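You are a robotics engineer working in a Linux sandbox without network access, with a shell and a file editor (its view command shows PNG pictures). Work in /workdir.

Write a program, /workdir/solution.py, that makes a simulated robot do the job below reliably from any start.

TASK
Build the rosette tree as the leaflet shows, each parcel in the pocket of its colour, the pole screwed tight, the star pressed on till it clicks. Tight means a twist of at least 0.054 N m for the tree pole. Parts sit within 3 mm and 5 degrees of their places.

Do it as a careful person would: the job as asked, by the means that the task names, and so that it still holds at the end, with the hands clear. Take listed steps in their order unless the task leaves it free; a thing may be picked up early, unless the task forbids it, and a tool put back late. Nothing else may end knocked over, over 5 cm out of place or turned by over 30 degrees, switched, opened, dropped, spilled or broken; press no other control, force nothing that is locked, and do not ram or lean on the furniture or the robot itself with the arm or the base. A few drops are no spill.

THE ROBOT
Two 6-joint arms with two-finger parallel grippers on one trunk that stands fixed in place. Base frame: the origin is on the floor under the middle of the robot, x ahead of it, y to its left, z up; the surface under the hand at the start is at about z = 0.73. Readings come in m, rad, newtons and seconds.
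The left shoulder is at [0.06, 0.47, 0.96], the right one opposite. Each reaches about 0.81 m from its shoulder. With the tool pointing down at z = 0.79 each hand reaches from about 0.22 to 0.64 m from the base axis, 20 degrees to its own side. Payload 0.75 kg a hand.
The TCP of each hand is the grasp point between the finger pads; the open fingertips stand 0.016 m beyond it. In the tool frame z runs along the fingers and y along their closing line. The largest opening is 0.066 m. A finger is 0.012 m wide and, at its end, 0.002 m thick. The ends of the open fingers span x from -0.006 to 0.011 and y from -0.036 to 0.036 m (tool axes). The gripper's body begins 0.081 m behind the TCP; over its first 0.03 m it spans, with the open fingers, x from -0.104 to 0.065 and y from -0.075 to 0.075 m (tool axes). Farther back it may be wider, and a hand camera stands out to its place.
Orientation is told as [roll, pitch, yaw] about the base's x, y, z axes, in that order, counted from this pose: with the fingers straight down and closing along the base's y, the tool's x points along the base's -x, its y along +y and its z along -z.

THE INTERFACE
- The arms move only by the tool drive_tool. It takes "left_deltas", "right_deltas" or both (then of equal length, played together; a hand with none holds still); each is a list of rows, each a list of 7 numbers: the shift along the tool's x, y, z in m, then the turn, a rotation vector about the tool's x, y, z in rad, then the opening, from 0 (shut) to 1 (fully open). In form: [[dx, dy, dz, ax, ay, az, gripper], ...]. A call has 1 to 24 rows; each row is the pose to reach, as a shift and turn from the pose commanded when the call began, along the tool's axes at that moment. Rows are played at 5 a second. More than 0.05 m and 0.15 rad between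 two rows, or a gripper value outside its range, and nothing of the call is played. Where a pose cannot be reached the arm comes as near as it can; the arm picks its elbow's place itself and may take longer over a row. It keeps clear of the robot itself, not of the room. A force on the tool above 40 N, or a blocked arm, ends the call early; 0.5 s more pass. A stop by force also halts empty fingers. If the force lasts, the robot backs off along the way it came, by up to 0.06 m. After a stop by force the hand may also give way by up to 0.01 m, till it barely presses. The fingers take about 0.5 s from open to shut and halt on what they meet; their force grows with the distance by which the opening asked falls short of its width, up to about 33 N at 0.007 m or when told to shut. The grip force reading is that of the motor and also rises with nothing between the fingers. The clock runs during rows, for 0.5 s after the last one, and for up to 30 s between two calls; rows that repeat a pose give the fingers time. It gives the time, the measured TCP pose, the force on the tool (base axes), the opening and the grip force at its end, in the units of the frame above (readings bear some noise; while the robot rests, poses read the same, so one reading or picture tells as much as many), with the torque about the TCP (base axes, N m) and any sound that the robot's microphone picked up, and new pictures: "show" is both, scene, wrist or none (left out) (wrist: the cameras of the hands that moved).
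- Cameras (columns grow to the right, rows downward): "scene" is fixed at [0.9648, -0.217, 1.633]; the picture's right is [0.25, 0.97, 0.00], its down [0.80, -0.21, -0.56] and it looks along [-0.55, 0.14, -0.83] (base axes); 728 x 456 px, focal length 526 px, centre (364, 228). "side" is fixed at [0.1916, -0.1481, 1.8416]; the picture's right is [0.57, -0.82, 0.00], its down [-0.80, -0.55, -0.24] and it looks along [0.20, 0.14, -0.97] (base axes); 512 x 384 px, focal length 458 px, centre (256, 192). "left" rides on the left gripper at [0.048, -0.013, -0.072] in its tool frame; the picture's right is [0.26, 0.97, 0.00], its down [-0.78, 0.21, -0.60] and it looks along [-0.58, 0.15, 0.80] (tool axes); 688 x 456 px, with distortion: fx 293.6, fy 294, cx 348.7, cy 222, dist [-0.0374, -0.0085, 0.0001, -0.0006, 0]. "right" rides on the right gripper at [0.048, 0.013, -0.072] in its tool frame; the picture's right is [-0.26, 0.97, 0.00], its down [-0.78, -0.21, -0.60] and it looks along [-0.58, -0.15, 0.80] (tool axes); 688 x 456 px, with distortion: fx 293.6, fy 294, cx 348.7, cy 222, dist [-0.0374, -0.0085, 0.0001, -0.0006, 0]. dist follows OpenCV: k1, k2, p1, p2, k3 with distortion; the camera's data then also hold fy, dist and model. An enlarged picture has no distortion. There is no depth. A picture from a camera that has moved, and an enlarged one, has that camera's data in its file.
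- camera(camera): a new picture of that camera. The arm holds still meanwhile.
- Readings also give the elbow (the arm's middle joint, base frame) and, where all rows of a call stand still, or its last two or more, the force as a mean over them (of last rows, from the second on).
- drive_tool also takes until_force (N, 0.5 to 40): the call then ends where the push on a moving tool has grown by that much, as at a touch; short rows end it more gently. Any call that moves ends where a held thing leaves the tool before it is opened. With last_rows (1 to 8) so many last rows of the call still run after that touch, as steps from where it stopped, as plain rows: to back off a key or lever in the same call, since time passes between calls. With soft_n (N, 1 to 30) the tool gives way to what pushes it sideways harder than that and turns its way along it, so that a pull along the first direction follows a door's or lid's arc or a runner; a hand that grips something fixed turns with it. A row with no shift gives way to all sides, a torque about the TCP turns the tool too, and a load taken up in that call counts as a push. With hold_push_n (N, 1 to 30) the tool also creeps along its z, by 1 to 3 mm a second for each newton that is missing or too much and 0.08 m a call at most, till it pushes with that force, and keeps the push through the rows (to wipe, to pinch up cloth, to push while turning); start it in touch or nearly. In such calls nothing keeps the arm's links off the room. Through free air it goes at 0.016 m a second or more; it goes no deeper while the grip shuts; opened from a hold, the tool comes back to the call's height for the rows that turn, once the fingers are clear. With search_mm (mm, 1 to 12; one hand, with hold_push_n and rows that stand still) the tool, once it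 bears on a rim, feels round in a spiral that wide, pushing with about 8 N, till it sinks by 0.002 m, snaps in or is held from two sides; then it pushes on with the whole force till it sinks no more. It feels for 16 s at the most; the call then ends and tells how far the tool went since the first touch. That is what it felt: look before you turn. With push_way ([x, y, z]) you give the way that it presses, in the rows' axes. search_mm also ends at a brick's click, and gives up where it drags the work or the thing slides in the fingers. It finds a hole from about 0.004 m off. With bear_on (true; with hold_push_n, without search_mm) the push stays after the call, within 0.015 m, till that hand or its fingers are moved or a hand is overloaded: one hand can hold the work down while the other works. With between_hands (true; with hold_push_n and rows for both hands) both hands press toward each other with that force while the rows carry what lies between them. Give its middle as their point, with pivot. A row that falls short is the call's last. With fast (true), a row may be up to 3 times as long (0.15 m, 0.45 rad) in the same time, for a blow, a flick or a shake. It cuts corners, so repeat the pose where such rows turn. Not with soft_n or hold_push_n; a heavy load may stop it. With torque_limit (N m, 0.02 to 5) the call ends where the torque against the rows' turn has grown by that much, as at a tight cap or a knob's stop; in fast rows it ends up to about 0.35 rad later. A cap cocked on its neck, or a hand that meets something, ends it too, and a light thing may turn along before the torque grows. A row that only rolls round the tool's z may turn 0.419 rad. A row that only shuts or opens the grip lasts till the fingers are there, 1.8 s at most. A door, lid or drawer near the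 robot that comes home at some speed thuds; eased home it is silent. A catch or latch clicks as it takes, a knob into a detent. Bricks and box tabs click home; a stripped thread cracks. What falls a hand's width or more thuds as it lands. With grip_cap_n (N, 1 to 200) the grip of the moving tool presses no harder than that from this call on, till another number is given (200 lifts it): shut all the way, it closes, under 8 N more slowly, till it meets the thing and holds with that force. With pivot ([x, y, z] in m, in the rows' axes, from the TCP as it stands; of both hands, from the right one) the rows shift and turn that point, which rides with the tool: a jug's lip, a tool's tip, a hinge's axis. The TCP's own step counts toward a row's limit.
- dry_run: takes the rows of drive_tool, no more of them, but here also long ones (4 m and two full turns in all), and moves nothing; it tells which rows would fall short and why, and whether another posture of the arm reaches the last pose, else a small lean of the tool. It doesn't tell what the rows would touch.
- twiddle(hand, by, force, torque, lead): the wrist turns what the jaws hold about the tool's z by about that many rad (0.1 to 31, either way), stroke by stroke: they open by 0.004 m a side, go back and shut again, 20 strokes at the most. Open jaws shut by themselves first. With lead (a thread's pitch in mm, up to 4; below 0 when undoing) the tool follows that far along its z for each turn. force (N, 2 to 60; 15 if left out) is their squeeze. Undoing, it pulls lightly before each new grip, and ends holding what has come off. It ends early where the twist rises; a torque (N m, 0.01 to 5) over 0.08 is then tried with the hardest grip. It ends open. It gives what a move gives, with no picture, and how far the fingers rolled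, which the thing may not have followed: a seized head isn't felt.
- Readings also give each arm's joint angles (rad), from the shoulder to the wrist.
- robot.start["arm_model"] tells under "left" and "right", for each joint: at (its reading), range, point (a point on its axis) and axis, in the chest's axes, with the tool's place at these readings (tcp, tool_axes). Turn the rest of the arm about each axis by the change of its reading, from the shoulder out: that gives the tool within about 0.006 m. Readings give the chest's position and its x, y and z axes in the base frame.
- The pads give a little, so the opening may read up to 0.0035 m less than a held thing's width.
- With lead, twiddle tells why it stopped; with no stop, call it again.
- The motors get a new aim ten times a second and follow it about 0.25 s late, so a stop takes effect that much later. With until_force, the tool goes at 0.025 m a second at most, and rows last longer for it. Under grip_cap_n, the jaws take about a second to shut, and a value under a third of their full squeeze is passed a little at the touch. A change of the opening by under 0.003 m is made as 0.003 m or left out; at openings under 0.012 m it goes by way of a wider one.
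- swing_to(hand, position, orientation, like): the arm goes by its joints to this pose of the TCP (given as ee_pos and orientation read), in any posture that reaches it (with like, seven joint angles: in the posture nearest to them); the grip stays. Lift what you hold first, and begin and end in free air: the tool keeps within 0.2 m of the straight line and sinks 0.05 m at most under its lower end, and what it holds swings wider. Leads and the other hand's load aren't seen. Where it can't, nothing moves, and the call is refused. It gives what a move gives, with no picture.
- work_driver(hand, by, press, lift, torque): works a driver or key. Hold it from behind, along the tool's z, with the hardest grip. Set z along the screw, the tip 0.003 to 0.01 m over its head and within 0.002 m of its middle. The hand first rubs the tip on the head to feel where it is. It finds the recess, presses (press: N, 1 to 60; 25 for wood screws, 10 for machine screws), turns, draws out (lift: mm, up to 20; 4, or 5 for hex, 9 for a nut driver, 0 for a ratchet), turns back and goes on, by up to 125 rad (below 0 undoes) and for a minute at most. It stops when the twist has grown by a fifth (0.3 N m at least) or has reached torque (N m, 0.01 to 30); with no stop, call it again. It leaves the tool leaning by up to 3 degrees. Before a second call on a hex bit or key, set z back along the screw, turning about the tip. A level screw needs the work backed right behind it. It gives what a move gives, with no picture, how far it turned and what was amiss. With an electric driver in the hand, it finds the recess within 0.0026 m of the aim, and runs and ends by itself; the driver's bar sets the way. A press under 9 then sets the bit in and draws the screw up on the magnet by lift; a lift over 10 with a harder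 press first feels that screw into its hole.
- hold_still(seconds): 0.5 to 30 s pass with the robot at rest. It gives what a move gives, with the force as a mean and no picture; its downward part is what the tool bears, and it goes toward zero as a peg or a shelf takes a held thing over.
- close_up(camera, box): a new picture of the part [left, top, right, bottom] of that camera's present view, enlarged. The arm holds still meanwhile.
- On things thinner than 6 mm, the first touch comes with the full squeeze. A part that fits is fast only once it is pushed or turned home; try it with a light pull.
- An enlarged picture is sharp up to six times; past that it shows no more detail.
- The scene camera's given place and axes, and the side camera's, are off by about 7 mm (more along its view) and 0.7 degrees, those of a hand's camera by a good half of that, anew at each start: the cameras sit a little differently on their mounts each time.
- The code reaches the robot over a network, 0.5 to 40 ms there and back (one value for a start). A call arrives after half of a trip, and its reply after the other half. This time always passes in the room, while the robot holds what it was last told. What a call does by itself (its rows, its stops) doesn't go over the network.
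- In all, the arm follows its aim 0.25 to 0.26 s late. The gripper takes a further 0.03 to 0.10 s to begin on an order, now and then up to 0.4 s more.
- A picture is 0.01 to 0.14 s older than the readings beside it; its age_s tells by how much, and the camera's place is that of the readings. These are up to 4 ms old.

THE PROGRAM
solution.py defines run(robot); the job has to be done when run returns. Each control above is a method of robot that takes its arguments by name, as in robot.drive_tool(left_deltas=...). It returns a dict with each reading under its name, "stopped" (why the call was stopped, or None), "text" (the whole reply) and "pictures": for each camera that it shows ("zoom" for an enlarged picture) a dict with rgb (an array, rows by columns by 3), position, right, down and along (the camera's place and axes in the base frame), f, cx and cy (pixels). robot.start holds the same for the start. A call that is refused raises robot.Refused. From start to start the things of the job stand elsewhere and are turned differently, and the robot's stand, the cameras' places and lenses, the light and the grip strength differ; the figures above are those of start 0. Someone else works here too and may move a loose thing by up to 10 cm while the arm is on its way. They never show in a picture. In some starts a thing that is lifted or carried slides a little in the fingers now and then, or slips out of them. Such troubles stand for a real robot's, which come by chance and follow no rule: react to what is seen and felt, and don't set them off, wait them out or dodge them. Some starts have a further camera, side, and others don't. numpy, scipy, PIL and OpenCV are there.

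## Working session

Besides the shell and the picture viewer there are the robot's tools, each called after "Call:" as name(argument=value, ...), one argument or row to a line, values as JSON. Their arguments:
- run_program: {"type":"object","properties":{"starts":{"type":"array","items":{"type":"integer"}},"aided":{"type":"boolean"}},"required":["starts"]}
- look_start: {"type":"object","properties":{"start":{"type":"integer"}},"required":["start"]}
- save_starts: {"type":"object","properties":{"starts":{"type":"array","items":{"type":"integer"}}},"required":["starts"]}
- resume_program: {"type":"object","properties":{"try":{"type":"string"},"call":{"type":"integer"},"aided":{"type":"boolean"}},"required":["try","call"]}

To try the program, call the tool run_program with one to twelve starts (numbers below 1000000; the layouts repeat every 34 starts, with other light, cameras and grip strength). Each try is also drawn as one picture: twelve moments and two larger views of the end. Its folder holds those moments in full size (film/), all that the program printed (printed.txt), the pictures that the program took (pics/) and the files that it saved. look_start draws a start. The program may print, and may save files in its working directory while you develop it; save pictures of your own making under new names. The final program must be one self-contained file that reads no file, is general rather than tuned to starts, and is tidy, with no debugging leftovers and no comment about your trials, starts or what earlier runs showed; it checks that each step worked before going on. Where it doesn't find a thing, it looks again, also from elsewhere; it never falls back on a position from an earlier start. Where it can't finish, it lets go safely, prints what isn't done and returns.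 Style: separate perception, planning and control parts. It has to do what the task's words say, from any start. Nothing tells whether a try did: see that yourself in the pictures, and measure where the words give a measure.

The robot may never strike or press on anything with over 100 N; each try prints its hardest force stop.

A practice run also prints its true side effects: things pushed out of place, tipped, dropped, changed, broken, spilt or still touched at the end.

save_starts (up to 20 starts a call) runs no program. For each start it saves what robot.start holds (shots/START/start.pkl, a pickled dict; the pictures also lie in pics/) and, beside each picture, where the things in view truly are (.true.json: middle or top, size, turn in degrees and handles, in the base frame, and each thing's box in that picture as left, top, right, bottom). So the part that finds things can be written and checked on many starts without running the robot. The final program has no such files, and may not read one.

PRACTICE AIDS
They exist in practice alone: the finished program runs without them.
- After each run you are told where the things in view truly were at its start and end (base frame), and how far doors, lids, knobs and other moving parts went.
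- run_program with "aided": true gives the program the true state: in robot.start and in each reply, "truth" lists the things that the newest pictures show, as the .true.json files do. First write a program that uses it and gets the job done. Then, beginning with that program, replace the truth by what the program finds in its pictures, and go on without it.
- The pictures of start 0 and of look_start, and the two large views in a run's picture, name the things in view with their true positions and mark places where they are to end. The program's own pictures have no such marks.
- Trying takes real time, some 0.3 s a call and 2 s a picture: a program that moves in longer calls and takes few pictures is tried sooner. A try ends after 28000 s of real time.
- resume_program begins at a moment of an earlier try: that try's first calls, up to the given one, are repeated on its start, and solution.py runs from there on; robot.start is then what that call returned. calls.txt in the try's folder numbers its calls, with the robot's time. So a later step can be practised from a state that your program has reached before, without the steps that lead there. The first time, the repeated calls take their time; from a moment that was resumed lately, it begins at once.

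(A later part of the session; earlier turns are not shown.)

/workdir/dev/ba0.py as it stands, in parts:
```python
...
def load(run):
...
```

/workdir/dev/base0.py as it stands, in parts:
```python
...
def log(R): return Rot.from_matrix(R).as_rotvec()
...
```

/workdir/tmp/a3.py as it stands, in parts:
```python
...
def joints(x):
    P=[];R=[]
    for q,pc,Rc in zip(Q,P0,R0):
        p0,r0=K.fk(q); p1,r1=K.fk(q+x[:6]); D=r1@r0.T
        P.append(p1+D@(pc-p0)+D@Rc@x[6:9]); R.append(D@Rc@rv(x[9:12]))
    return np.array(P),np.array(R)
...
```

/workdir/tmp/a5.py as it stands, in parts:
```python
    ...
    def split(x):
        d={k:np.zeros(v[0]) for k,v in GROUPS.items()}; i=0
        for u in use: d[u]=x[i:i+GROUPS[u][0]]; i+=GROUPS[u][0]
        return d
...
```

```bash
mkdir -p /workdir/src; cd /workdir; cat > src/10_geometry.py <<'E'
# =============================================================================================
# Geometry and kinematics
# =============================================================================================

UP = np.array([0.0, 0.0, 1.0])
TOOL_DOWN = np.diag([-1.0, 1.0, -1.0])


def unit(v):
    return v / np.linalg.norm(v, axis=-1, keepdims=True)


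def wrap(angle, period=2 * np.pi):
    return (angle + period / 2) % period - period / 2


def rot_z(a):
    c, s = math.cos(a), math.sin(a)
    return np.array([[c, -s, 0.0], [s, c, 0.0], [0.0, 0.0, 1.0]])


def rot_y(a):
    c, s = math.cos(a), math.sin(a)
    return np.array([[c, 0.0, s], [0.0, 1.0, 0.0], [-s, 0.0, c]])


def rot_exp(vector):
    return cv2.Rodrigues(np.asarray(vector, float))[0]


def rot_log(matrix):
    return Rotation.from_matrix(matrix).as_rotvec()


def rot_between(a, b):
    """The smallest rotation that takes the unit vector a to b."""
    axis = np.cross(a, b)
    sine = np.linalg.norm(axis)
    return np.eye(3) if sine < 1e-9 else rot_exp(axis / sine * math.atan2(sine, a @ b))


def angle_between(a, b):
    return math.atan2(np.linalg.norm(np.cross(a, b)), a @ b)


def level(heading):
    return np.array([math.cos(heading), math.sin(heading), 0.0])


def tool_axes(heading, lean):
    """Tool axes with a level closing line, the fingers leaning from straight down to `heading`."""
    return rot_z(heading) @ rot_y(-lean) @ TOOL_DOWN


class Pose:
    """A rigid transform with the rotation R and the position p."""

    def __init__(self, R=None, p=(0.0, 0.0, 0.0)):
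        self.R = np.eye(3) if R is None else R
        self.p = np.array(p, float)

    def __matmul__(self, other):
        return Pose(self.R @ other.R, self.R @ other.p + self.p)

    def inverse(self):
        return Pose(self.R.T, -self.R.T @ self.p)

    def apply(self, points):
        return np.asarray(points) @ self.R.T + self.p

    def shifted(self, shift):
        return Pose(self.R, self.p + shift)

    def turned(self, rotation, centre):
        return Pose(rotation @ self.R, rotation @ (self.p - centre) + centre)

    def gap(self, other):
        """Distance and angle to another pose."""
        cosine = (np.sum(self.R * other.R) - 1) / 2
        return np.linalg.norm(self.p - other.p), math.acos(min(1.0, max(-1.0, cosine)))

    def towards(self, other, part):
        turn = rot_exp(part * rot_log(self.R.T @ other.R))
        return Pose(self.R @ turn, self.p + part * (other.p - self.p))


class Linkage:
    """One arm's kinematics. Joints: waist, shoulder, elbow, forearm roll, wrist pitch, roll."""

    JOINTS = [0, 1, 3, 4, 5, 6]

    def __init__(self, model, chest):
        points = np.array(model["point"])[self.JOINTS]
        axes = np.array(model["axis"])[self.JOINTS]
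        forearm, hand = points[4] - points[2], np.array(model["tcp"]) - points[4]
        self.signs = np.sign([axes[0, 2], 1, 1, axes[3] @ forearm, 1, axes[5] @ hand])
        at = self.from_readings(model["at"])
        self.shoulder = points[1] + np.round(chest, 2)
        self.upper = (rot_z(at[0]) @ rot_y(at[1])).T @ (points[2] - points[1]) * [1, 0, 1]
        self.forearm, self.hand = np.linalg.norm(forearm), np.linalg.norm(hand)
        self.limits = np.sort(np.array(model["range"])[self.JOINTS] * self.signs[:, None])

    def from_readings(self, angles):
        return np.array(angles)[self.JOINTS] * self.signs

    def to_readings(self, q):
        return np.insert(q * self.signs, 2, 0.0).tolist()

    def chain(self, q):
        """Elbow, wrist, tool pose and the joints' axes."""
        waist = rot_z(q[0])
        fore = waist @ rot_y(q[1] + q[2])
        rolled = fore @ rot_z(q[3])
        R = rolled @ rot_y(q[4]) @ rot_z(q[5])
        elbow = self.shoulder + waist @ rot_y(q[1]) @ self.upper
        wrist = elbow + self.forearm * fore[:, 2]
        axes = np.array([UP, waist[:, 1], waist[:, 1], fore[:, 2], rolled[:, 1], R[:, 2]])
        return elbow, wrist, Pose(R, wrist + self.hand * R[:, 2]), axes

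    def forward(self, q):
        return self.chain(q)[2]

    def jacobian(self, q):
        elbow, wrist, tool, axes = self.chain(q)
        origins = np.array([self.shoulder, self.shoulder, elbow, wrist, wrist, wrist])
        return np.vstack([np.cross(axes, tool.p - origins).T, axes.T])

    def inverse(self, pose, near=None):
        """Joint angles for a pose, with the wrist posture nearest to `near`; None if too far."""
        x, y, z = pose.p - self.hand * pose.R[:, 2] - self.shoulder
        upper, crook = math.hypot(self.upper[0], self.upper[2]), math.atan2(*self.upper[::2])
        cosine = (x * x + y * y + z * z - upper ** 2 - self.forearm ** 2) / (2 * upper * self.forearm)
        if abs(cosine) >= 1:
            return None
        bend = math.acos(cosine)
        rise = math.atan2(self.forearm * math.sin(bend), upper + self.forearm * cosine)
        arm = [math.atan2(y, x), math.atan2(math.hypot(x, y), z) - rise - crook, bend + crook]
        rest = (rot_z(arm[0]) @ rot_y(arm[1] + arm[2])).T @ pose.R
        roll, pitch = math.atan2(rest[1, 2], rest[0, 2]), math.acos(min(1.0, max(-1.0, rest[2, 2])))
        if abs(wrap(roll - (0.0 if near is None else near[3]))) > np.pi / 2:
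            roll, pitch = wrap(roll + np.pi), -pitch
        last = (rot_z(roll) @ rot_y(pitch)).T @ rest
        return np.array(arm + [roll, pitch, math.atan2(last[1, 0], last[0, 0])])
E
cat > src/20_control.py <<'E'
# =============================================================================================
# Control
# =============================================================================================

class Trouble(Exception):
    """A step did not go as planned."""


class Arm:
    """Moves one arm to true poses, making up for its encoder offsets, sag and friction.

    `motor` holds the joint angles as the motors read them, `q` the true ones.
    """

    ROW_SHIFT, ROW_TURN, ROW_JOINT = 0.04, 0.13, 0.2
    AT_REST = np.array([3, 3, 3, 8, 8, 8]) * 1e-4

    def __init__(self, robot, side):
        self.robot, self.side = robot, side
        self.links = Linkage(robot.start["arm_model"][side], robot.start["chest position"])
        self.offsets = np.zeros(6)
        self.lens_error = Pose()
        self.learned_lag = {1: np.zeros(6), -1: np.zeros(6)}
        self.opening = 1.0
        self.note(robot.start)
        self.aim, self.aim_joints = self.links.forward(self.motor), self.motor.copy()

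    # ----- readings

    def note(self, reply):
        """Takes over the readings of a reply; the fine TCP reading refines the coarse joints."""
        def read(name):
            return reply[f"{self.side}_{name}"]
        coarse = self.links.from_readings(read("joint angles"))
        model = self.links.forward(coarse)
        axes = Rotation.from_euler("xyz", read("orientation")).as_matrix() @ TOOL_DOWN
        miss = np.r_[read("ee_pos") - model.p, rot_log(axes @ model.R.T)]
        weights = 1 / np.array([1e-4] * 3 + [1.2e-3] * 3)
        J = self.links.jacobian(coarse) * weights[:, None]
        self.motor = coarse + np.linalg.solve(J.T @ J + np.eye(6) / 7e-4 ** 2, J.T @ (miss * weights))
        self.width, self.force = read("grip_width"), np.array(read("force"))
        self.reply = reply

    @property
    def q(self):
        return self.motor + self.offsets

    @property
    def pose(self):
        return self.links.forward(self.q)

    # ----- the joints' friction

    def lag(self, q, way):
        """How far each joint stands from its command while it turns in the direction `way`."""
        upper = math.sin(q[1] + 0.2)
        fore = math.sin(q[1] + q[2])
        hand = self.links.forward(q).R[:, 2] @ level(q[0])
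        rising = np.array([-3.2, -3.3 + 8 * upper + 1.1 * fore + 3.5 * hand, -4.5 + 4.2 * fore + 1.7 * hand,
                           -3.5, -4.5 + 3.8 * hand, -4.5]) * 1e-3 + self.learned_lag[1]
        falling = np.array([2.4, 5.6 + 28.8 * upper + 21.5 * fore + 4.9 * hand, 14 * fore - 1.9 * hand,
                            4.5, 2.8 + 6 * hand, 3.0]) * 1e-3 + self.learned_lag[-1]
        return (rising * (1 + way) + falling * (1 - way)) / 2

    def learn_lag(self, moved, rate):
        for way in (1, -1):
            surprise = self.motor - self.aim_joints - self.lag(self.q, way)
            sliding = moved * way > 3 * self.AT_REST
            self.learned_lag[way] += rate * np.clip(surprise, -0.01, 0.01) * sliding * [1, 1, 1, 0, 1, 0]

    # ----- moves

    def play(self, commands, opening=None, **options):
        """Plays motor commands, one a row, in as few calls as the row limits allow."""
        if opening is not None:
            self.opening = opening
        rows, last = [], self.aim
        for command in commands:
            pose = self.links.forward(command)
            shift, turn = last.gap(pose)
            parts = int(max(shift / 0.049, turn / 0.147)) + 1
            rows += [last.towards(pose, k / parts) for k in range(1, parts)] + [pose]
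            last = pose
        for first in range(0, len(rows), 24):
            batch = rows[first:first + 24]
            back = self.aim.inverse()
            deltas = [[*step.p, *rot_log(step.R), self.opening] for step in (back @ row for row in batch)]
            deltas = np.array(deltas).tolist()
            self.note(self.robot.drive_tool(**{f"{self.side}_deltas": deltas}, **options))
            self.aim = batch[-1]
            if self.reply["stopped"]:
                self.aim, self.aim_joints = self.links.forward(self.motor), self.motor.copy()
                raise Trouble(f"the {self.side} arm was stopped: {self.reply['stopped']}")
        self.aim_joints = np.array(commands[-1])

    def follow(self, path, pace=1.0, rest=1, learn=True, **options):
        """Goes through true joint waypoints, leading each joint by its friction."""
        points = [self.q]
        for target in path:
            start = points[-1]
            probes = [self.links.forward(start + (target - start) * k / 4) for k in range(5)]
            shift, turn = 4 * np.max([a.gap(b) for a, b in zip(probes, probes[1:])], axis=0)
            size = max(shift / self.ROW_SHIFT, turn / self.ROW_TURN, np.abs(target - start).max() / self.ROW_JOINT)
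            count = int(size / pace) + 1
            points += [start + (target - start) * k / count for k in range(1, count + 1)]
        points = np.array(points)
        steps = np.diff(points, axis=0)
        commands = [q - self.offsets - self.lag(q, np.clip(step / self.AT_REST / 2, -1, 1))
                    for q, step in zip(points[1:], steps)]
        self.play(commands + commands[-1:] * rest, **options)
        if learn:
            self.learn_lag(steps[-1], 0.15)

    def line(self, goal, spacing=0.02, **options):
        """Goes straight to a pose."""
        start, path = self.pose, [self.q]
        shift, turn = start.gap(goal)
        count = int(max(shift / spacing, turn / 0.1)) + 1
        for k in range(1, count + 1):
            path.append(self.solve(start.towards(goal, k / count), path[-1]))
        self.follow(path[1:], **options)

    def solve(self, pose, near=None):
        q = self.links.inverse(pose, self.q if near is None else near)
        if q is None:
            raise Trouble(f"a pose is out of the {self.side} arm's reach")
        return q

    def settle(self, goal, within=0.0005, turn_within=0.008, tries=8, weights=(1, 1, 1)):
        """Nudges the joints in free air till the tool rests at `goal`; gives the miss left."""
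        extra, last_way = np.zeros(6), np.zeros(6)
        for attempt in range(tries + 1):
            now = self.pose
            miss = np.r_[goal.p - now.p, rot_log(goal.R @ now.R.T)]
            distance = np.linalg.norm(miss[:3] * weights)
            if attempt == tries or (distance < within and np.linalg.norm(miss[3:]) < turn_within):
                break
            scale = np.r_[weights, [0.06] * 3]
            J = self.links.jacobian(self.q) * scale[:, None]
            step = np.linalg.solve(J.T @ J + 0.012 ** 2 * np.eye(6), J.T @ (miss * scale))
            way = np.sign(step) * (np.abs(step) > self.AT_REST)
            extra *= way == last_way
            before = self.motor
            self.play([before + (step + extra) * np.abs(way) - self.lag(self.q, way)] * 2)
            extra += 0.7 * np.clip(step - (self.motor - before), -0.006, 0.006) * np.abs(way)
            last_way = way
        return distance

    def relax(self):
        """Takes the strain out of the joints, so that they do not creep."""
        self.play([self.motor - self.lag(self.q, 0)])

    def swing(self, q):
        """Goes by the joints to true angles in free air; the command is known exactly after it."""
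        command = q - self.offsets
        pose = self.links.forward(command)
        angles = Rotation.from_matrix(pose.R @ TOOL_DOWN).as_euler("xyz")
        self.note(self.robot.swing_to(hand=self.side, position=pose.p.tolist(), orientation=angles.tolist(),
                                      like=self.links.to_readings(command)))
        self.aim, self.aim_joints = pose, command

    def grip(self, width, rows=4, **options):
        """Sets the fingers' opening, in metres, and waits for them."""
        self.play([self.aim_joints] * rows, opening=float(np.clip(width / FULL_OPENING, 0, 1)), **options)

    # ----- the hand's camera

    def true_camera(self, read):
        """Where the camera truly is when its place reads `read`."""
        return self.pose @ self.links.forward(self.motor).inverse() @ read @ self.lens_error

    def look(self, box=None):
        if box is None:
            picture = self.robot.camera(camera=self.side)["pictures"][self.side]
        else:
            picture = self.robot.close_up(camera=self.side, box=[int(b) for b in box])["pictures"]["zoom"]
        view = View(picture, self.side)
        view.motor, view.tool, view.width = self.motor, self.pose, self.width
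        view.pose = self.true_camera(view.read)
        return view
E
cat > src/30_views.py <<'E'
# =============================================================================================
# Perception: pictures and self-calibration
# =============================================================================================

class View:
    """A picture with its camera; `read` is the camera's pose as told, `pose` the true one."""

    def __init__(self, picture, side):
        self.side = side
        self.rgb = np.ascontiguousarray(picture["rgb"])
        f = picture["f"]
        self.K = np.array([[f, 0, picture["cx"]], [0, picture.get("fy", f), picture["cy"]], [0, 0, 1.0]])
        self.dist = np.array(picture.get("dist", np.zeros(5)), float)
        axes = np.array([picture["right"], picture["down"], picture["along"]]).T
        self.read = self.pose = Pose(Rotation.from_matrix(axes).as_matrix(), picture["position"])
        self.size = self.rgb.shape[1::-1]

    def project(self, points):
        """Pixels of world points; those behind or far beside the camera land outside."""
        local = (np.asarray(points) - self.pose.p) @ self.pose.R
        xy = local[..., :2] / np.maximum(local[..., 2:], 1e-4)
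        r2 = np.minimum((xy ** 2).sum(-1, keepdims=True), 3.0)
        xy = xy * (1 + r2 * (self.dist[0] + r2 * self.dist[1]))
        return xy * [self.K[0, 0], self.K[1, 1]] + self.K[:2, 2]

    def normalised(self, pixels):
        pixels = np.asarray(pixels, float).reshape(-1, 1, 2)
        return cv2.undistortPointsIter(pixels, self.K, self.dist, None, None, (3, 20, 1e-9))[:, 0]

    def rays(self, pixels):
        xy = self.normalised(pixels)
        return unit(np.c_[xy, np.ones(len(xy))]) @ self.pose.R.T

    def onto_level(self, pixels, height):
        rays = self.rays(pixels)
        return self.pose.p + rays * ((height - self.pose.p[2]) / rays[:, 2:])

    def inside(self, pixels, border=0):
        return ((pixels >= border) & (pixels <= np.array(self.size) - 1 - border)).all(-1)


def find_features(view, sift):
    """SIFT features away from the black fingers: normalised places and descriptors."""
    grey = cv2.cvtColor(view.rgb, cv2.COLOR_RGB2GRAY)
    bright = np.percentile(grey, 80)
    dark = (cv2.GaussianBlur(view.rgb.max(2), (0, 0), 1.5) < 0.33 * bright).astype(np.uint8)
    dark = cv2.dilate(cv2.morphologyEx(dark, cv2.MORPH_OPEN, np.ones((15, 15))), np.ones((17, 17)))
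    keys, descriptors = sift.detectAndCompute(cv2.convertScaleAbs(grey, alpha=140 / bright), 1 - dark)
    return view.normalised([k.pt for k in keys]), np.sqrt(descriptors / descriptors.sum(1, keepdims=True))


def match_features(first, second):
    """Index pairs of features that look alike and agree on one relative pose."""
    distance = np.sqrt(np.maximum(2 - 2 * first[1] @ second[1].T, 0))
    best, nearest = distance.argmin(1), np.partition(distance, 1, axis=1)
    mutual = distance.argmin(0)[best] == np.arange(len(best))
    a = np.flatnonzero((nearest[:, 0] < 0.78 * nearest[:, 1]) & mutual)
    if len(a) < 16:
        return []
    _, agree = cv2.findEssentialMat(first[0][a], second[0][best[a]], np.eye(3), cv2.USAC_FAST, 0.99, 0.003, 300)
    if agree is None or agree.sum() < 12:
        return []
    a = a[agree.ravel() > 0]
    return zip(a, best[a])


def find_tracks(views):
    """Features seen in three views or more, as arrays: view index, track index, normalised place."""
    sift = cv2.SIFT_create(1000, contrastThreshold=0.02, enable_precise_upscale=True)
    features = [find_features(view, sift) for view in views]
    track_of = {}
    for i, j in itertools.combinations(range(len(views)), 2):
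        for a, b in match_features(features[i], features[j]):
            one, other = track_of.setdefault((i, a), {i: a}), track_of.setdefault((j, b), {j: b})
            if not one.keys() & other.keys():
                one.update(other)
                track_of.update(dict.fromkeys(other.items(), one))
    tracks = [t for t in {id(t): t for t in track_of.values()}.values() if len(t) >= 3]
    seen = [(i, k, features[i][0][a]) for k, track in enumerate(tracks) for i, a in track.items()]
    return tuple(np.array(column) for column in zip(*seen))


def sum_by(index, values):
    total = np.zeros((index.max() + 1,) + values.shape[1:])
    np.add.at(total, index, values)
    return total


def calibrate(arms, views):
    """Finds each arm's encoder offsets and its camera's mounting error by bundle adjustment.

    Gives the features' places in the world and the median miss in pixels.
    """
    view_of, track_of, seen = find_tracks(views)
    prior = np.tile([0.03, 0.02, 0.02, 0.06, 0.06, 0.06] + [0.004] * 3 + [0.007] * 3, len(arms))
    mounts = [arms[v.side].links.forward(v.motor).inverse() @ v.read for v in views]

    def cameras(x):
        errors = dict(zip(arms, x.reshape(-1, 12)))
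        poses = [arms[v.side].links.forward(v.motor + errors[v.side][:6]) @ mount
                 @ Pose(rot_exp(errors[v.side][9:]), errors[v.side][6:9]) for v, mount in zip(views, mounts)]
        return np.array([c.p for c in poses]), np.array([c.R for c in poses])

    x = np.zeros(len(prior))
    P, R = cameras(x)
    rays = unit(np.einsum("nij,nj->ni", R[view_of], np.c_[seen, np.ones(len(seen))]))
    across = np.eye(3) - rays[:, :, None] * rays[:, None, :]
    points = np.linalg.solve(sum_by(track_of, across + 1e-3 * np.eye(3)),
                             sum_by(track_of, across @ P[view_of][..., None] + 1e-3 * (P[view_of] + 0.4 * rays)[..., None]))[..., 0]
    f = views[0].K[0, 0]
    for step in range(14):
        P, R = cameras(x)
        moves = [cameras(x + 1e-6 * e) for e in np.eye(len(x))]
        by_error = np.stack([np.c_[p - P, rot_log(r @ R.transpose(0, 2, 1))] for p, r in moves], -1) / 1e-6
        offset = points[track_of] - P[view_of]
        local = np.einsum("nji,nj->ni", R[view_of], offset)
        depth = np.maximum(local[:, 2:], 0.03)
        miss = (local[:, :2] / depth - seen) * f
        slope = np.concatenate([np.tile(np.eye(2), (len(miss), 1, 1)), -(local[:, :2] / depth)[..., None]], 2)
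        J_point = f / depth[..., None] * slope @ R[view_of].transpose(0, 2, 1)
        J_error = np.concatenate([-J_point, np.cross(J_point, offset[:, None])], 2) @ by_error[view_of]
        size = np.linalg.norm(miss, axis=1)
        weight = ((local[:, 2] > 0.03) / (1 + (size / max(0.6, 16 * 0.6 ** step)) ** 2) / 0.25)[:, None, None]
        to_error, to_point = (weight * J_error).transpose(0, 2, 1), (weight * J_point).transpose(0, 2, 1)
        inverse = np.linalg.inv(sum_by(track_of, to_point @ J_point) + 100 * np.eye(3))
        coupling, pull = sum_by(track_of, to_error @ J_point), sum_by(track_of, to_point @ miss[..., None])
        reduced = coupling @ inverse
        H = (to_error @ J_error).sum(0) + np.diag(prior ** -2) - (reduced @ coupling.transpose(0, 2, 1)).sum(0)
        g = (to_error @ miss[..., None]).sum(0)[:, 0] + x / prior ** 2 - (reduced @ pull).sum(0)[:, 0]
        change = -np.linalg.solve(H, g)
        points -= (inverse @ (pull + (change @ coupling)[..., None]))[..., 0]
        x += change
    for arm, error in zip(arms.values(), x.reshape(-1, 12)):
        arm.offsets, arm.lens_error = error[:6], Pose(rot_exp(error[9:]), error[6:9])
    for view, p, r in zip(views, *cameras(x)):
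        view.pose, view.tool = Pose(r, p), arms[view.side].links.forward(view.motor + arms[view.side].offsets)
    return points[sum_by(track_of, 1.0 * (size < 1)) >= 3], np.median(size)
E
cat > src/00_header.py <<'E'
"""Builds the rosette tree: parcels, pole, trunk, rosettes with beads between them, and the star."""

import itertools
import math

import cv2
import numpy as np
from scipy.spatial.transform import Rotation

FULL_OPENING = 0.066
TABLE, MAT = 0.730, 0.739


E
cat > dev/devtools.py <<'E'
import pickle, time, os, sys
np.set_printoptions(precision=4, suppress=True, linewidth=200)
class Rec:
    """records calls"""
    def __init__(s, robot): s._r=robot; s.start=robot.start; s.Refused=robot.Refused; s.log=[]; s.n=0
    def __getattr__(s, name):
        f=getattr(s._r,name)
        def call(**kw):
            r=f(**kw); s.n+=1
            return r
        return call
def view_pack(v):
    d=dict(v.__dict__)
    for k in list(d):
        if isinstance(d[k],Pose): d[k]=('pose',d[k].R,d[k].p)
    d['rgb']=cv2.imencode('.png',v.rgb)[1]
    return d
def view_unpack(d):
    v=View.__new__(View); v.__dict__.update({k:(Pose(x[1],x[2]) if isinstance(x,tuple) and len(x)==3 and isinstance(x[0],str) else x) for k,x in d.items()}); v.rgb=cv2.imdecode(d['rgb'],1); return v
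def save_views(name, views, **extra): pickle.dump(dict(views=[view_pack(v) for v in views], **extra), open(name,'wb'))
def load_views(name):
    d=pickle.load(open(name,'rb')); d['views']=[view_unpack(v) for v in d['views']]; return d
E
cat > tmp/t1.py <<'E'
import glob
for f in sorted(glob.glob('src/*.py')): exec(open(f).read())
exec(open('dev/devtools.py').read())
import json
class FakeRobot:
    def __init__(s,i): s.start=pickle.load(open(f'shots/{i}/start.pkl','rb'))
for st in (5,0,8):
  run=f'runs/004_start{st}'
  L=pickle.load(open(run+'/log.pkl','rb')); fs=[f for f in sorted(glob.glob(run+'/pics/*.png')) if not f.split('/')[-1].startswith('000')]
  arms={s:Arm(FakeRobot(st),s) for s in('left','right')}
  views=[]
  for r,f in zip([r for r in L if r['tag']=='pic'],fs):
    v=View(dict(r['pic'],rgb=cv2.imread(f)[...,::-1]),r['cam']); v.motor=arms[v.side].links.from_readings(r['q']); views.append(v)
  for sel in (slice(0,90,5),slice(2,90,5),slice(0,90,2)):
    t0=time.time(); pts,m=calibrate(arms,views[sel]); print(st,len(pts),round(m,2),round(time.time()-t0,1))
    for a in arms.values(): print('   ',(a.offsets*1e3).round(1),(a.lens_error.p*1e3).round(1),(rot_log(a.lens_error.R)*1e3).round(1))
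v=views[50]; M=arms['right'].links.forward(v.motor).inverse()@v.read; print(M.R,M.p)
E
python3 tmp/t1.py
```

```text
5 661 0.29 3.1
    [-24.3   5.1   0.1  15.  -39.6 -32.2] [ 4.2 -2.7 -1.1] [ -0.9 -11.7   6.4]
    [ -7.1   4.6  -3.1 -21.8  39.6  36.8] [-0.4 -2.1  2.8] [-4.8 -6.9  0.9]
5 758 0.26 3.1
    [-22.6   3.6  -0.8  15.8 -39.1 -16.8] [ 3.3 -4.2 -0.3] [-0.3 -2.2 -4.6]
    [ -6.9   6.5  -2.5 -23.5  39.5  49.2] [ 0.5 -2.7  2.7] [-9.  -3.  -6.3]
5 1572 0.38 12.7
    [-22.1   5.1  -3.   15.6 -38.5  -8.3] [ 1.6 -4.2 -1.1] [ -0.3   2.8 -11.8]
    [ -7.1   6.7  -2.1 -23.6  39.3  37.8] [-0.2 -1.8  2.3] [-8.2 -8.5  2.3]
0 717 0.3 2.9
    [  2.2   5.9   4.1   6.6 -19.6  48.8] [1.2 1.7 0.4] [-2.6 -1.9  3.9]
    [ 36.1  12.8 -10.7 -85.1 -24.6  15.2] [1.  0.8 1.6] [-5.7  4.6 -2.6]
0 805 0.25 2.9
    [  0.6   5.2   4.2   6.2 -19.3  48.2] [1.  1.5 0.7] [-1.1 -3.3  3.9]
    [ 34.1  12.5  -9.3 -84.1 -23.7  12.1] [3.1 2.9 0.7] [-1.2  2.7 -1.1]
0 1558 0.37 10.7
    [  0.8   5.7   2.6   6.9 -18.5  45.7] [1.1 0.6 0.7] [-1.9 -3.4  6.7]
    [ 34.8  12.4  -9.9 -84.5 -25.   38.8] [1.3 1.1 1.4] [ -4.2  18.2 -21.8]
8 787 0.27 2.8
    [ -7.6   7.3   0.4  30.3  -6.4 -23.4] [ 1.8  0.5 -6. ] [-6.3 -3.4 -5.2]
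    [ 24.8   8.6  -4.7 -64.3 -12.9 -82.9] [0.4 0.2 2. ] [ 3.4 -1.  -2.9]
8 841 0.26 2.6
    [-10.    5.5   1.8  29.9  -5.8 -29.4] [ 1.3  0.9 -6.4] [-5.5 -6.4 -1.3]
    [ 26.    4.1  -1.5 -63.3 -11.3 -76.2] [0.2 1.6 1.7] [ 6.8  1.5 -9.1]
8 1670 0.35 10.9
    [ -7.9   6.5   1.1  29.9  -6.  -31.2] [ 1.8 -0.1 -6. ] [-5.6 -8.2  1.2]
    [ 25.1   8.3  -3.9 -64.3 -13.2 -54. ] [-0.1  0.3  2.2] [  4.7  14.7 -26.2]
[[-0.2578 -0.7752 -0.5767]
 [ 0.9662 -0.207  -0.1536]
 [-0.0004 -0.5968  0.8024]] [ 0.0492  0.0135 -0.0717]
```

```bash
cd /workdir; python3 - <<'E'
import re
s=open('src/30_views.py').read()
s=s.replace("[0.004] * 3 + [0.007] * 3, len(arms))","[0.004] * 3 + [0.007] * 2, len(arms))")
s=s.replace("""        errors = dict(zip(arms, x.reshape(-1, 12)))
        poses = [arms[v.side].links.forward(v.motor + errors[v.side][:6]) @ mount
                 @ Pose(rot_exp(errors[v.side][9:]), errors[v.side][6:9]) for v, mount in zip(views, mounts)]
""","""        for arm, error in zip(arms.values(), x.reshape(len(arms), -1)):
            arm.offsets, arm.lens_error = error[:6].copy(), Pose(rot_exp([*error[9:], 0]), error[6:9])
        poses = [arms[v.side].true_camera(v) for v in views]
""")
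s=s.replace("""    mounts = [arms[v.side].links.forward(v.motor).inverse() @ v.read for v in views]
""","")
s=s.replace("""    for arm, error in zip(arms.values(), x.reshape(-1, 12)):
        arm.offsets, arm.lens_error = error[:6], Pose(rot_exp(error[9:]), error[6:9])
""","")
open('src/30_views.py','w').write(s)
s=open('src/20_control.py').read()
s=s.replace('''    def true_camera(self, read):
        """Where the camera truly is when its place reads `read`."""
        return self.pose @ self.links.forward(self.motor).inverse() @ read @ self.lens_error
''','''    def true_camera(self, view):
        """Where the camera truly was when it took a picture."""
        mount = self.links.forward(view.motor).inverse() @ view.read
        return self.links.forward(view.motor + self.offsets) @ self.lens_error @ mount
''').replace("self.true_camera(view.read)","self.true_camera(view)")
open('src/20_control.py','w').write(s)
E
python3 tmp/t1.py | head -18
cat > dev/build.sh <<'E'
#!/bin/bash
# usage: build.sh [dev files...]
cd /workdir
python3 - "$@" <<'P'
import glob,sys
parts=[open(f).read().strip('\n') for f in sorted(glob.glob('src/*.py'))]
if len(sys.argv)>1: parts+=[open('dev/devtools.py').read()]+[open(f).read() for f in sys.argv[1:]]
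open('solution.py','w').write('\n\n\n'.join(parts)+'\n')
P
python3 -m py_compile solution.py
E
chmod +x dev/build.sh
cat > dev/e4.py <<'E'
CAL=[((0.30,0.42,1.02),0.0,-0.25),((0.42,0.42,0.98),0.5,0.0),((0.42,0.30,0.92),1.1,0.3),((0.33,0.22,0.98),0.2,-0.2),((0.40,0.12,0.90),0.9,0.6),((0.36,0.05,0.95),0.1,0.15),((0.28,0.0,0.93),0.9,0.1),((0.40,0.2,1.02),0.2,0.8),((0.35,0.25,0.87),0.6,0.2)]
def zoom_at(a,X,half):
    v=a.look(); c=v.project(np.array(X)); d=np.linalg.norm(np.array(X)-v.pose.p); h=max(38,half/d*294)
    b=np.array([c[0]-1.5*h,c[1]-h,c[0]+1.5*h,c[1]+h]); b[[0,2]]+=max(0,-b[0])-max(0,b[2]-688); b[[1,3]]+=max(0,-b[1])-max(0,b[3]-456)
    return [v,a.look(b)]
def park(a):
    s=1 if a.side=='left' else -1
    return a.solve(Pose(tool_axes(0,0.3),[0.25,0.5*s,1.1]),np.zeros(6))
def start_up(robot):
    A={s:Arm(robot,s) for s in('left','right')}; views=[]
    for a in A.values(): a.swing(park(a))
    for a in A.values():
        s=1 if a.side=='left' else -1
        for p,h,l in CAL:
            a.follow([a.solve(Pose(tool_axes(-s*h,l),np.array(p)*[1,s,1]),np.zeros(6))],rest=2); views.append(a.look())
        a.follow([park(a)])
    pts,m=calibrate(A,views); print(len(pts),m,[(a.offsets,a.lens_error.p) for a in A.values()])
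    return A,views,pts
def run(robot):
    A,views,pts=start_up(robot)
    save_views('cal.pkl',views,pts=pts)
    r,l=A['right'],A['left']; out=[]; names=[]
    def shot(a,name,X,heading,lean,back,half,up=0.0):
        R=tool_axes(heading,lean); X=np.array(X)
        d=R@unit(np.array([-0.048,-0.013*(1 if a.side=='right' else -1),0.072]))
        g=Pose(R,X-back*d+[0,0,up])
        hi=Pose(R,[min(g.p[0],0.42),g.p[1],max(0.9,g.p[2])])
        a.follow([a.solve(hi,np.zeros(6))]); a.line(g); e0=a.pose.p-g.p; n=robot.n; e=a.settle(g); print(name,(e0*1e3).round(1),round(e*1e3,2),robot.n-n,a.force); a.relax()
        vs=zoom_at(a,X,half); out.extend(vs); names.extend([name+'_w',name]); a.line(hi)
    robot=Rec(robot); r.robot=l.robot=robot
    shot(r,'large',[0.442,-0.217,0.755],0.6,0.1,0.07,0.02)
    shot(r,'large2',[0.442,-0.217,0.755],0.6,0.7,0.09,0.04,0.02)
    shot(r,'bead',[0.302,-0.008,0.744],1.0,0.0,0.07,0.02)
    shot(r,'bead2',[0.302,-0.008,0.744],1.0,0.6,0.07,0.02,0.02)
    shot(r,'star',[0.29,-0.16,0.748],0.9,-0.2,0.07,0.04)
    shot(r,'star2',[0.29,-0.16,0.748],0.4,0.5,0.09,0.04,0.02)
    shot(r,'star3',[0.29,-0.16,0.748],1.8,0.3,0.09,0.04,0.02)
    shot(r,'tiny',[0.31,-0.365,0.755],0.3,0.0,0.07,0.03)
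    shot(r,'base',[0.48,-0.07,0.76],0.7,0.0,0.12,0.08)
    shot(r,'base2',[0.48,-0.07,0.76],0.7,0.3,0.08,0.02)
    shot(r,'cup',[0.575,-0.165,0.765],0.5,0.4,0.12,0.025,0.01)
    shot(r,'poletop',[0.575,-0.165,0.98],0.5,0.6,0.13,0.025)
    shot(r,'poletop2',[0.575,-0.165,0.98],0.1,1.0,0.15,0.025)
    shot(r,'trunk',[0.567,0.004,0.775],0.7,0.35,0.14,0.03,0.02)
    save_views('geo.pkl',out,names=names)
    # gripper from the side
    out=[]
    r.follow([r.solve(Pose(tool_axes(0,0),[0.35,-0.1,0.93]),np.zeros(6))])
    l.follow([l.solve(Pose(tool_axes(-np.pi/2,1.0),[0.35,0.13,1.05]),np.zeros(6))],rest=3)
    for h,w in((0,0.066),(np.pi/2,0.066),(np.pi/2,0.022),(np.pi/2,0.0),(0,0),(-np.pi/2,0.022),(np.pi/4,0.022),(np.pi,0.022)):
        r.follow([r.solve(Pose(tool_axes(h,0),[0.35,-0.1,0.93]))]); r.grip(w); r.relax()
        vs=zoom_at(l,[0.35,-0.1,1.0],0.105)+zoom_at(l,[0.35,-0.1,0.935],0.03)[1:]+[r.look()]
        for v in vs: v.other=r.pose; v.owidth=r.width
        out+=vs; print(w,r.width)
    save_views('grip.pkl',out)
E
dev/build.sh dev/e4.py
```

```text
5 661 0.29 3.7
    [-24.3   5.1   0.1  14.9 -39.6 -20.1] [3.5 2.3 0.7] [ 5.2 -2.3  0. ]
    [ -7.1   4.6  -3.  -21.8  39.6  41.7] [-0.1 -1.1  3.3] [ 6.  -3.4  0. ]
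5 758 0.26 3.7
    [-22.7   3.7  -0.8  15.8 -39.1 -19.3] [4.2 2.  2.3] [ 4.3 -1.5  0. ]
    [ -6.9   6.5  -2.5 -23.5  39.5  45.9] [-0.2  0.2  3.3] [ 8.3 -7.2  0. ]
5 1572 0.38 15.5
    [-22.1   5.2  -3.   15.6 -38.5 -19.5] [4.3 0.8 1.6] [ 4.5 -1.5  0. ]
    [ -7.1   6.7  -2.1 -23.6  39.3  44.7] [-0.3 -1.1  2.5] [ 7.4 -6.6  0. ]
0 716 0.3 4.0
    [  2.2   5.9   4.1   6.6 -19.6  53.1] [-1.5  1.5 -0.8] [-1.4 -2.3  0. ]
    [ 36.2  12.8 -10.7 -85.1 -24.6  10.4] [-2.3  0.8  0.5] [-0.6 -6.1  0. ]
0 806 0.25 4.0
    [  0.7   5.2   4.2   6.2 -19.3  53.3] [-1.4  1.2 -0.4] [-0.  -1.1  0. ]
    [ 34.1  12.5  -9.2 -84.1 -23.7   9.6] [-3.6  2.5 -1.2] [-1.2 -1.6  0. ]
0 1555 0.37 14.1
    [  0.8   5.7   2.6   6.9 -18.5  53.1] [-0.8  1.   0.1] [-1.7 -1.5  0. ]
    [ 34.8  12.4  -9.9 -84.5 -24.9  10.6] [-2.7  2.1  0.3] [-0.4 -4.5  0. ]
```

Call:
run_program(
  starts=[5],
)

```text
start 5: the program ran to its end; ended at 301 s after 295 calls; force stops 0; side effects: none; picture: runs/006_start5/film.png
truly, at the start (base frame, m): red toy parcel middle [0.36, -0.136, 0.751], turned 157.0 degrees; blue toy parcel middle [0.276, 0.049, 0.751], turned -32.0 degrees; red toy parcel middle [0.569, -0.052, 0.751], turned -116.0 degrees; blue toy parcel middle [0.545, -0.234, 0.751], turned 135.0 degrees; tree trunk middle [0.567, 0.004, 0.764], turned -104.0 degrees; giant green rosette middle [0.532, 0.202, 0.751], turned -90.0 degrees; red spacer bead middle [0.443, 0.367, 0.735], turned 123.0 degrees; huge cream rosette middle [0.571, -0.416, 0.749], turned -99.0 degrees; red spacer bead middle [0.367, 0.095, 0.744], turned 81.0 degrees; large green rosette middle [0.442, -0.217, 0.75], turned -90.0 degrees; red spacer bead middle [0.251, 0.173, 0.744], turned -5.0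 degrees; medium cream rosette middle [0.442, 0.09, 0.75], turned -90.0 degrees; red spacer bead middle [0.256, -0.035, 0.744], turned -129.0 degrees; small green rosette middle [0.395, -0.4, 0.75], turned 68.0 degrees; red spacer bead middle [0.302, -0.008, 0.744], turned -50.0 degrees; little cream rosette middle [0.328, 0.219, 0.749], turned 49.0 degrees
truly, at the end (base frame, m): red toy parcel middle [0.36, -0.136, 0.751], turned 157.0 degrees; blue toy parcel middle [0.276, 0.049, 0.751], turned -32.0 degrees; red toy parcel middle [0.569, -0.052, 0.751], turned -116.0 degrees; blue toy parcel middle [0.545, -0.234, 0.751], turned 135.0 degrees; tree trunk middle [0.567, 0.004, 0.764], turned -104.0 degrees; giant green rosette middle [0.532, 0.202, 0.751], turned -90.0 degrees; red spacer bead middle [0.443, 0.367, 0.735], turned 123.0 degrees; huge cream rosette middle [0.571, -0.416, 0.749], turned -99.0 degrees; red spacer bead middle [0.367, 0.095, 0.744], turned 81.0 degrees; large green rosette middle [0.442, -0.217, 0.75], turned -90.0 degrees; red spacer bead middle [0.251, 0.173, 0.744], turned -5.0 degrees; medium cream rosette middle [0.442, 0.09, 0.75], turned -90.0 degrees; red spacer bead middle [0.256, -0.035, 0.744], turned -129.0 degrees; small green rosette middle [0.395, -0.4, 0.75], turned 68.0 degrees; red spacer bead middle [0.302, -0.008, 0.744], turned -50.0 degrees; little cream rosette middle [0.328, 0.219, 0.749], turned 49.0 degrees
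490 0.23808839004327143 [(array([-0.0211,  0.0024,  0.0007,  0.0154, -0.0396, -0.0183]), array([0.0045, 0.0018, 0.0022])), (array([-0.0071,  0.0086, -0.005 , -0.0236,  0.0393,  0.0443]), array([-0.    , -0.0004,  0.0025]))]
large [ 0.1  1.2 -0.1] 0.64 8 [ 2.3  1.9 -7. ]
large2 [0.  0.9 2.3] 0.26 4 [-3.1 -3.4  2.7]
bead [-0.9  0.1 -0.2] 0.44 5 [-1.   0.1 -2.3]
bead2 [-2.4  0.6 20.1] 14.87 8 [-3.  -4.3  5.9]
star [ 1.1  8.  23.6] 13.9 8 [1.9 2.4 4.2]
star2 [ 1.8  8.  30. ] 27.29 8 [-1.8 -0.4  1.7]
star3 [ 0.7 21.4 46. ] 31.2 8 [1.5 1.2 5.6]
tiny [ 2.1 20.1 36.2] 31.3 8 [-7.4 -2.2  2.7]
base [ 0.3 17.9 55.2] 31.99 8 [2.9 4.3 4.3]
base2 [ 3.  17.3 53.4] 35.31 8 [2.7 1.2 5.2]
cup [ 1.7 14.8 50.8] 30.99 8 [2.4 3.  6.3]
poletop [-3.2  4.8 46.8] 25.64 8 [ 0.8 -1.3  5.2]
poletop2 [-6.1  8.1 41.5] 26.2 8 [ 1.3 -0.2  4.4]
trunk [ 5.5 10.8 51. ] 22.35 8 [-2.6 -0.4  2.9]
0.066 0.066
0.066 0.066
0.022 0.0215
0.0 0.0
0 0.0
0.022 0.0221
0.022 0.0221
0.022 0.0221
```

```bash
cd /workdir && ls && ls src dev runs && wc -l src/*.py dev/*.py && cat src/00_header.py src/10_geometry.py
```

```text
__pycache__
dev
pics
runs
shots
solution.py
src
start0
tmp
dev:
ba0.py
base0.py
build.sh
devtools.py
e1.py
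e2.py
e3.py
e4.py
ik0.py
kin0.py
plot.py

runs:
002_start5
003_start5
004_start0
004_start5
004_start8
005_start5
006_start5

src:
00_header.py
10_geometry.py
20_control.py
30_views.py
   13 src/00_header.py
  143 src/10_geometry.py
  181 src/20_control.py
  134 src/30_views.py
   83 dev/ba0.py
   47 dev/base0.py
   22 dev/devtools.py
   23 dev/e1.py
   32 dev/e2.py
   15 dev/e3.py
   55 dev/e4.py
   19 dev/ik0.py
   29 dev/kin0.py
   19 dev/plot.py
  815 total
"""Builds the rosette tree: parcels, pole, trunk, rosettes with beads between them, and the star."""

import itertools
import math

import cv2
import numpy as np
from scipy.spatial.transform import Rotation

FULL_OPENING = 0.066
TABLE, MAT = 0.730, 0.739


# =============================================================================================
# Geometry and kinematics
# =============================================================================================

UP = np.array([0.0, 0.0, 1.0])
TOOL_DOWN = np.diag([-1.0, 1.0, -1.0])


def unit(v):
    return v / np.linalg.norm(v, axis=-1, keepdims=True)


def wrap(angle, period=2 * np.pi):
    return (angle + period / 2) % period - period / 2


def rot_z(a):
    c, s = math.cos(a), math.sin(a)
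    return np.array([[c, -s, 0.0], [s, c, 0.0], [0.0, 0.0, 1.0]])


def rot_y(a):
    c, s = math.cos(a), math.sin(a)
    return np.array([[c, 0.0, s], [0.0, 1.0, 0.0], [-s, 0.0, c]])


def rot_exp(vector):
    return cv2.Rodrigues(np.asarray(vector, float))[0]


def rot_log(matrix):
    return Rotation.from_matrix(matrix).as_rotvec()


def rot_between(a, b):
    """The smallest rotation that takes the unit vector a to b."""
    axis = np.cross(a, b)
    sine = np.linalg.norm(axis)
    return np.eye(3) if sine < 1e-9 else rot_exp(axis / sine * math.atan2(sine, a @ b))


def angle_between(a, b):
    return math.atan2(np.linalg.norm(np.cross(a, b)), a @ b)


def level(heading):
    return np.array([math.cos(heading), math.sin(heading), 0.0])


def tool_axes(heading, lean):
    """Tool axes with a level closing line, the fingers leaning from straight down to `heading`."""
    return rot_z(heading) @ rot_y(-lean) @ TOOL_DOWN


class Pose:
    """A rigid transform with the rotation R and the position p."""

    def __init__(self, R=None, p=(0.0, 0.0, 0.0)):
        self.R = np.eye(3) if R is None else R
        self.p = np.array(p, float)

    def __matmul__(self, other):
        return Pose(self.R @ other.R, self.R @ other.p + self.p)

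    def inverse(self):
        return Pose(self.R.T, -self.R.T @ self.p)

    def apply(self, points):
        return np.asarray(points) @ self.R.T + self.p

    def shifted(self, shift):
        return Pose(self.R, self.p + shift)

    def turned(self, rotation, centre):
        return Pose(rotation @ self.R, rotation @ (self.p - centre) + centre)

    def gap(self, other):
        """Distance and angle to another pose."""
        cosine = (np.sum(self.R * other.R) - 1) / 2
        return np.linalg.norm(self.p - other.p), math.acos(min(1.0, max(-1.0, cosine)))

    def towards(self, other, part):
        turn = rot_exp(part * rot_log(self.R.T @ other.R))
        return Pose(self.R @ turn, self.p + part * (other.p - self.p))


class Linkage:
    """One arm's kinematics. Joints: waist, shoulder, elbow, forearm roll, wrist pitch, roll."""

    JOINTS = [0, 1, 3, 4, 5, 6]

    def __init__(self, model, chest):
        points = np.array(model["point"])[self.JOINTS]
        axes = np.array(model["axis"])[self.JOINTS]
        forearm, hand = points[4] - points[2], np.array(model["tcp"]) - points[4]
        self.signs = np.sign([axes[0, 2], 1, 1, axes[3] @ forearm, 1, axes[5] @ hand])
        at = self.from_readings(model["at"])
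        self.shoulder = points[1] + np.round(chest, 2)
        self.upper = (rot_z(at[0]) @ rot_y(at[1])).T @ (points[2] - points[1]) * [1, 0, 1]
        self.forearm, self.hand = np.linalg.norm(forearm), np.linalg.norm(hand)
        self.limits = np.sort(np.array(model["range"])[self.JOINTS] * self.signs[:, None])

    def from_readings(self, angles):
        return np.array(angles)[self.JOINTS] * self.signs

    def to_readings(self, q):
        return np.insert(q * self.signs, 2, 0.0).tolist()

    def chain(self, q):
        """Elbow, wrist, tool pose and the joints' axes."""
        waist = rot_z(q[0])
        fore = waist @ rot_y(q[1] + q[2])
        rolled = fore @ rot_z(q[3])
        R = rolled @ rot_y(q[4]) @ rot_z(q[5])
        elbow = self.shoulder + waist @ rot_y(q[1]) @ self.upper
        wrist = elbow + self.forearm * fore[:, 2]
        axes = np.array([UP, waist[:, 1], waist[:, 1], fore[:, 2], rolled[:, 1], R[:, 2]])
        return elbow, wrist, Pose(R, wrist + self.hand * R[:, 2]), axes

    def forward(self, q):
        return self.chain(q)[2]

    def jacobian(self, q):
        elbow, wrist, tool, axes = self.chain(q)
        origins = np.array([self.shoulder, self.shoulder, elbow, wrist, wrist, wrist])
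        return np.vstack([np.cross(axes, tool.p - origins).T, axes.T])

    def inverse(self, pose, near=None):
        """Joint angles for a pose, with the wrist posture nearest to `near`; None if too far."""
        x, y, z = pose.p - self.hand * pose.R[:, 2] - self.shoulder
        upper, crook = math.hypot(self.upper[0], self.upper[2]), math.atan2(*self.upper[::2])
        cosine = (x * x + y * y + z * z - upper ** 2 - self.forearm ** 2) / (2 * upper * self.forearm)
        if abs(cosine) >= 1:
            return None
        bend = math.acos(cosine)
        rise = math.atan2(self.forearm * math.sin(bend), upper + self.forearm * cosine)
        arm = [math.atan2(y, x), math.atan2(math.hypot(x, y), z) - rise - crook, bend + crook]
        rest = (rot_z(arm[0]) @ rot_y(arm[1] + arm[2])).T @ pose.R
        roll, pitch = math.atan2(rest[1, 2], rest[0, 2]), math.acos(min(1.0, max(-1.0, rest[2, 2])))
        if abs(wrap(roll - (0.0 if near is None else near[3]))) > np.pi / 2:
            roll, pitch = wrap(roll + np.pi), -pitch
        last = (rot_z(roll) @ rot_y(pitch)).T @ rest
        return np.array(arm + [roll, pitch, math.atan2(last[1, 0], last[0, 0])])
```

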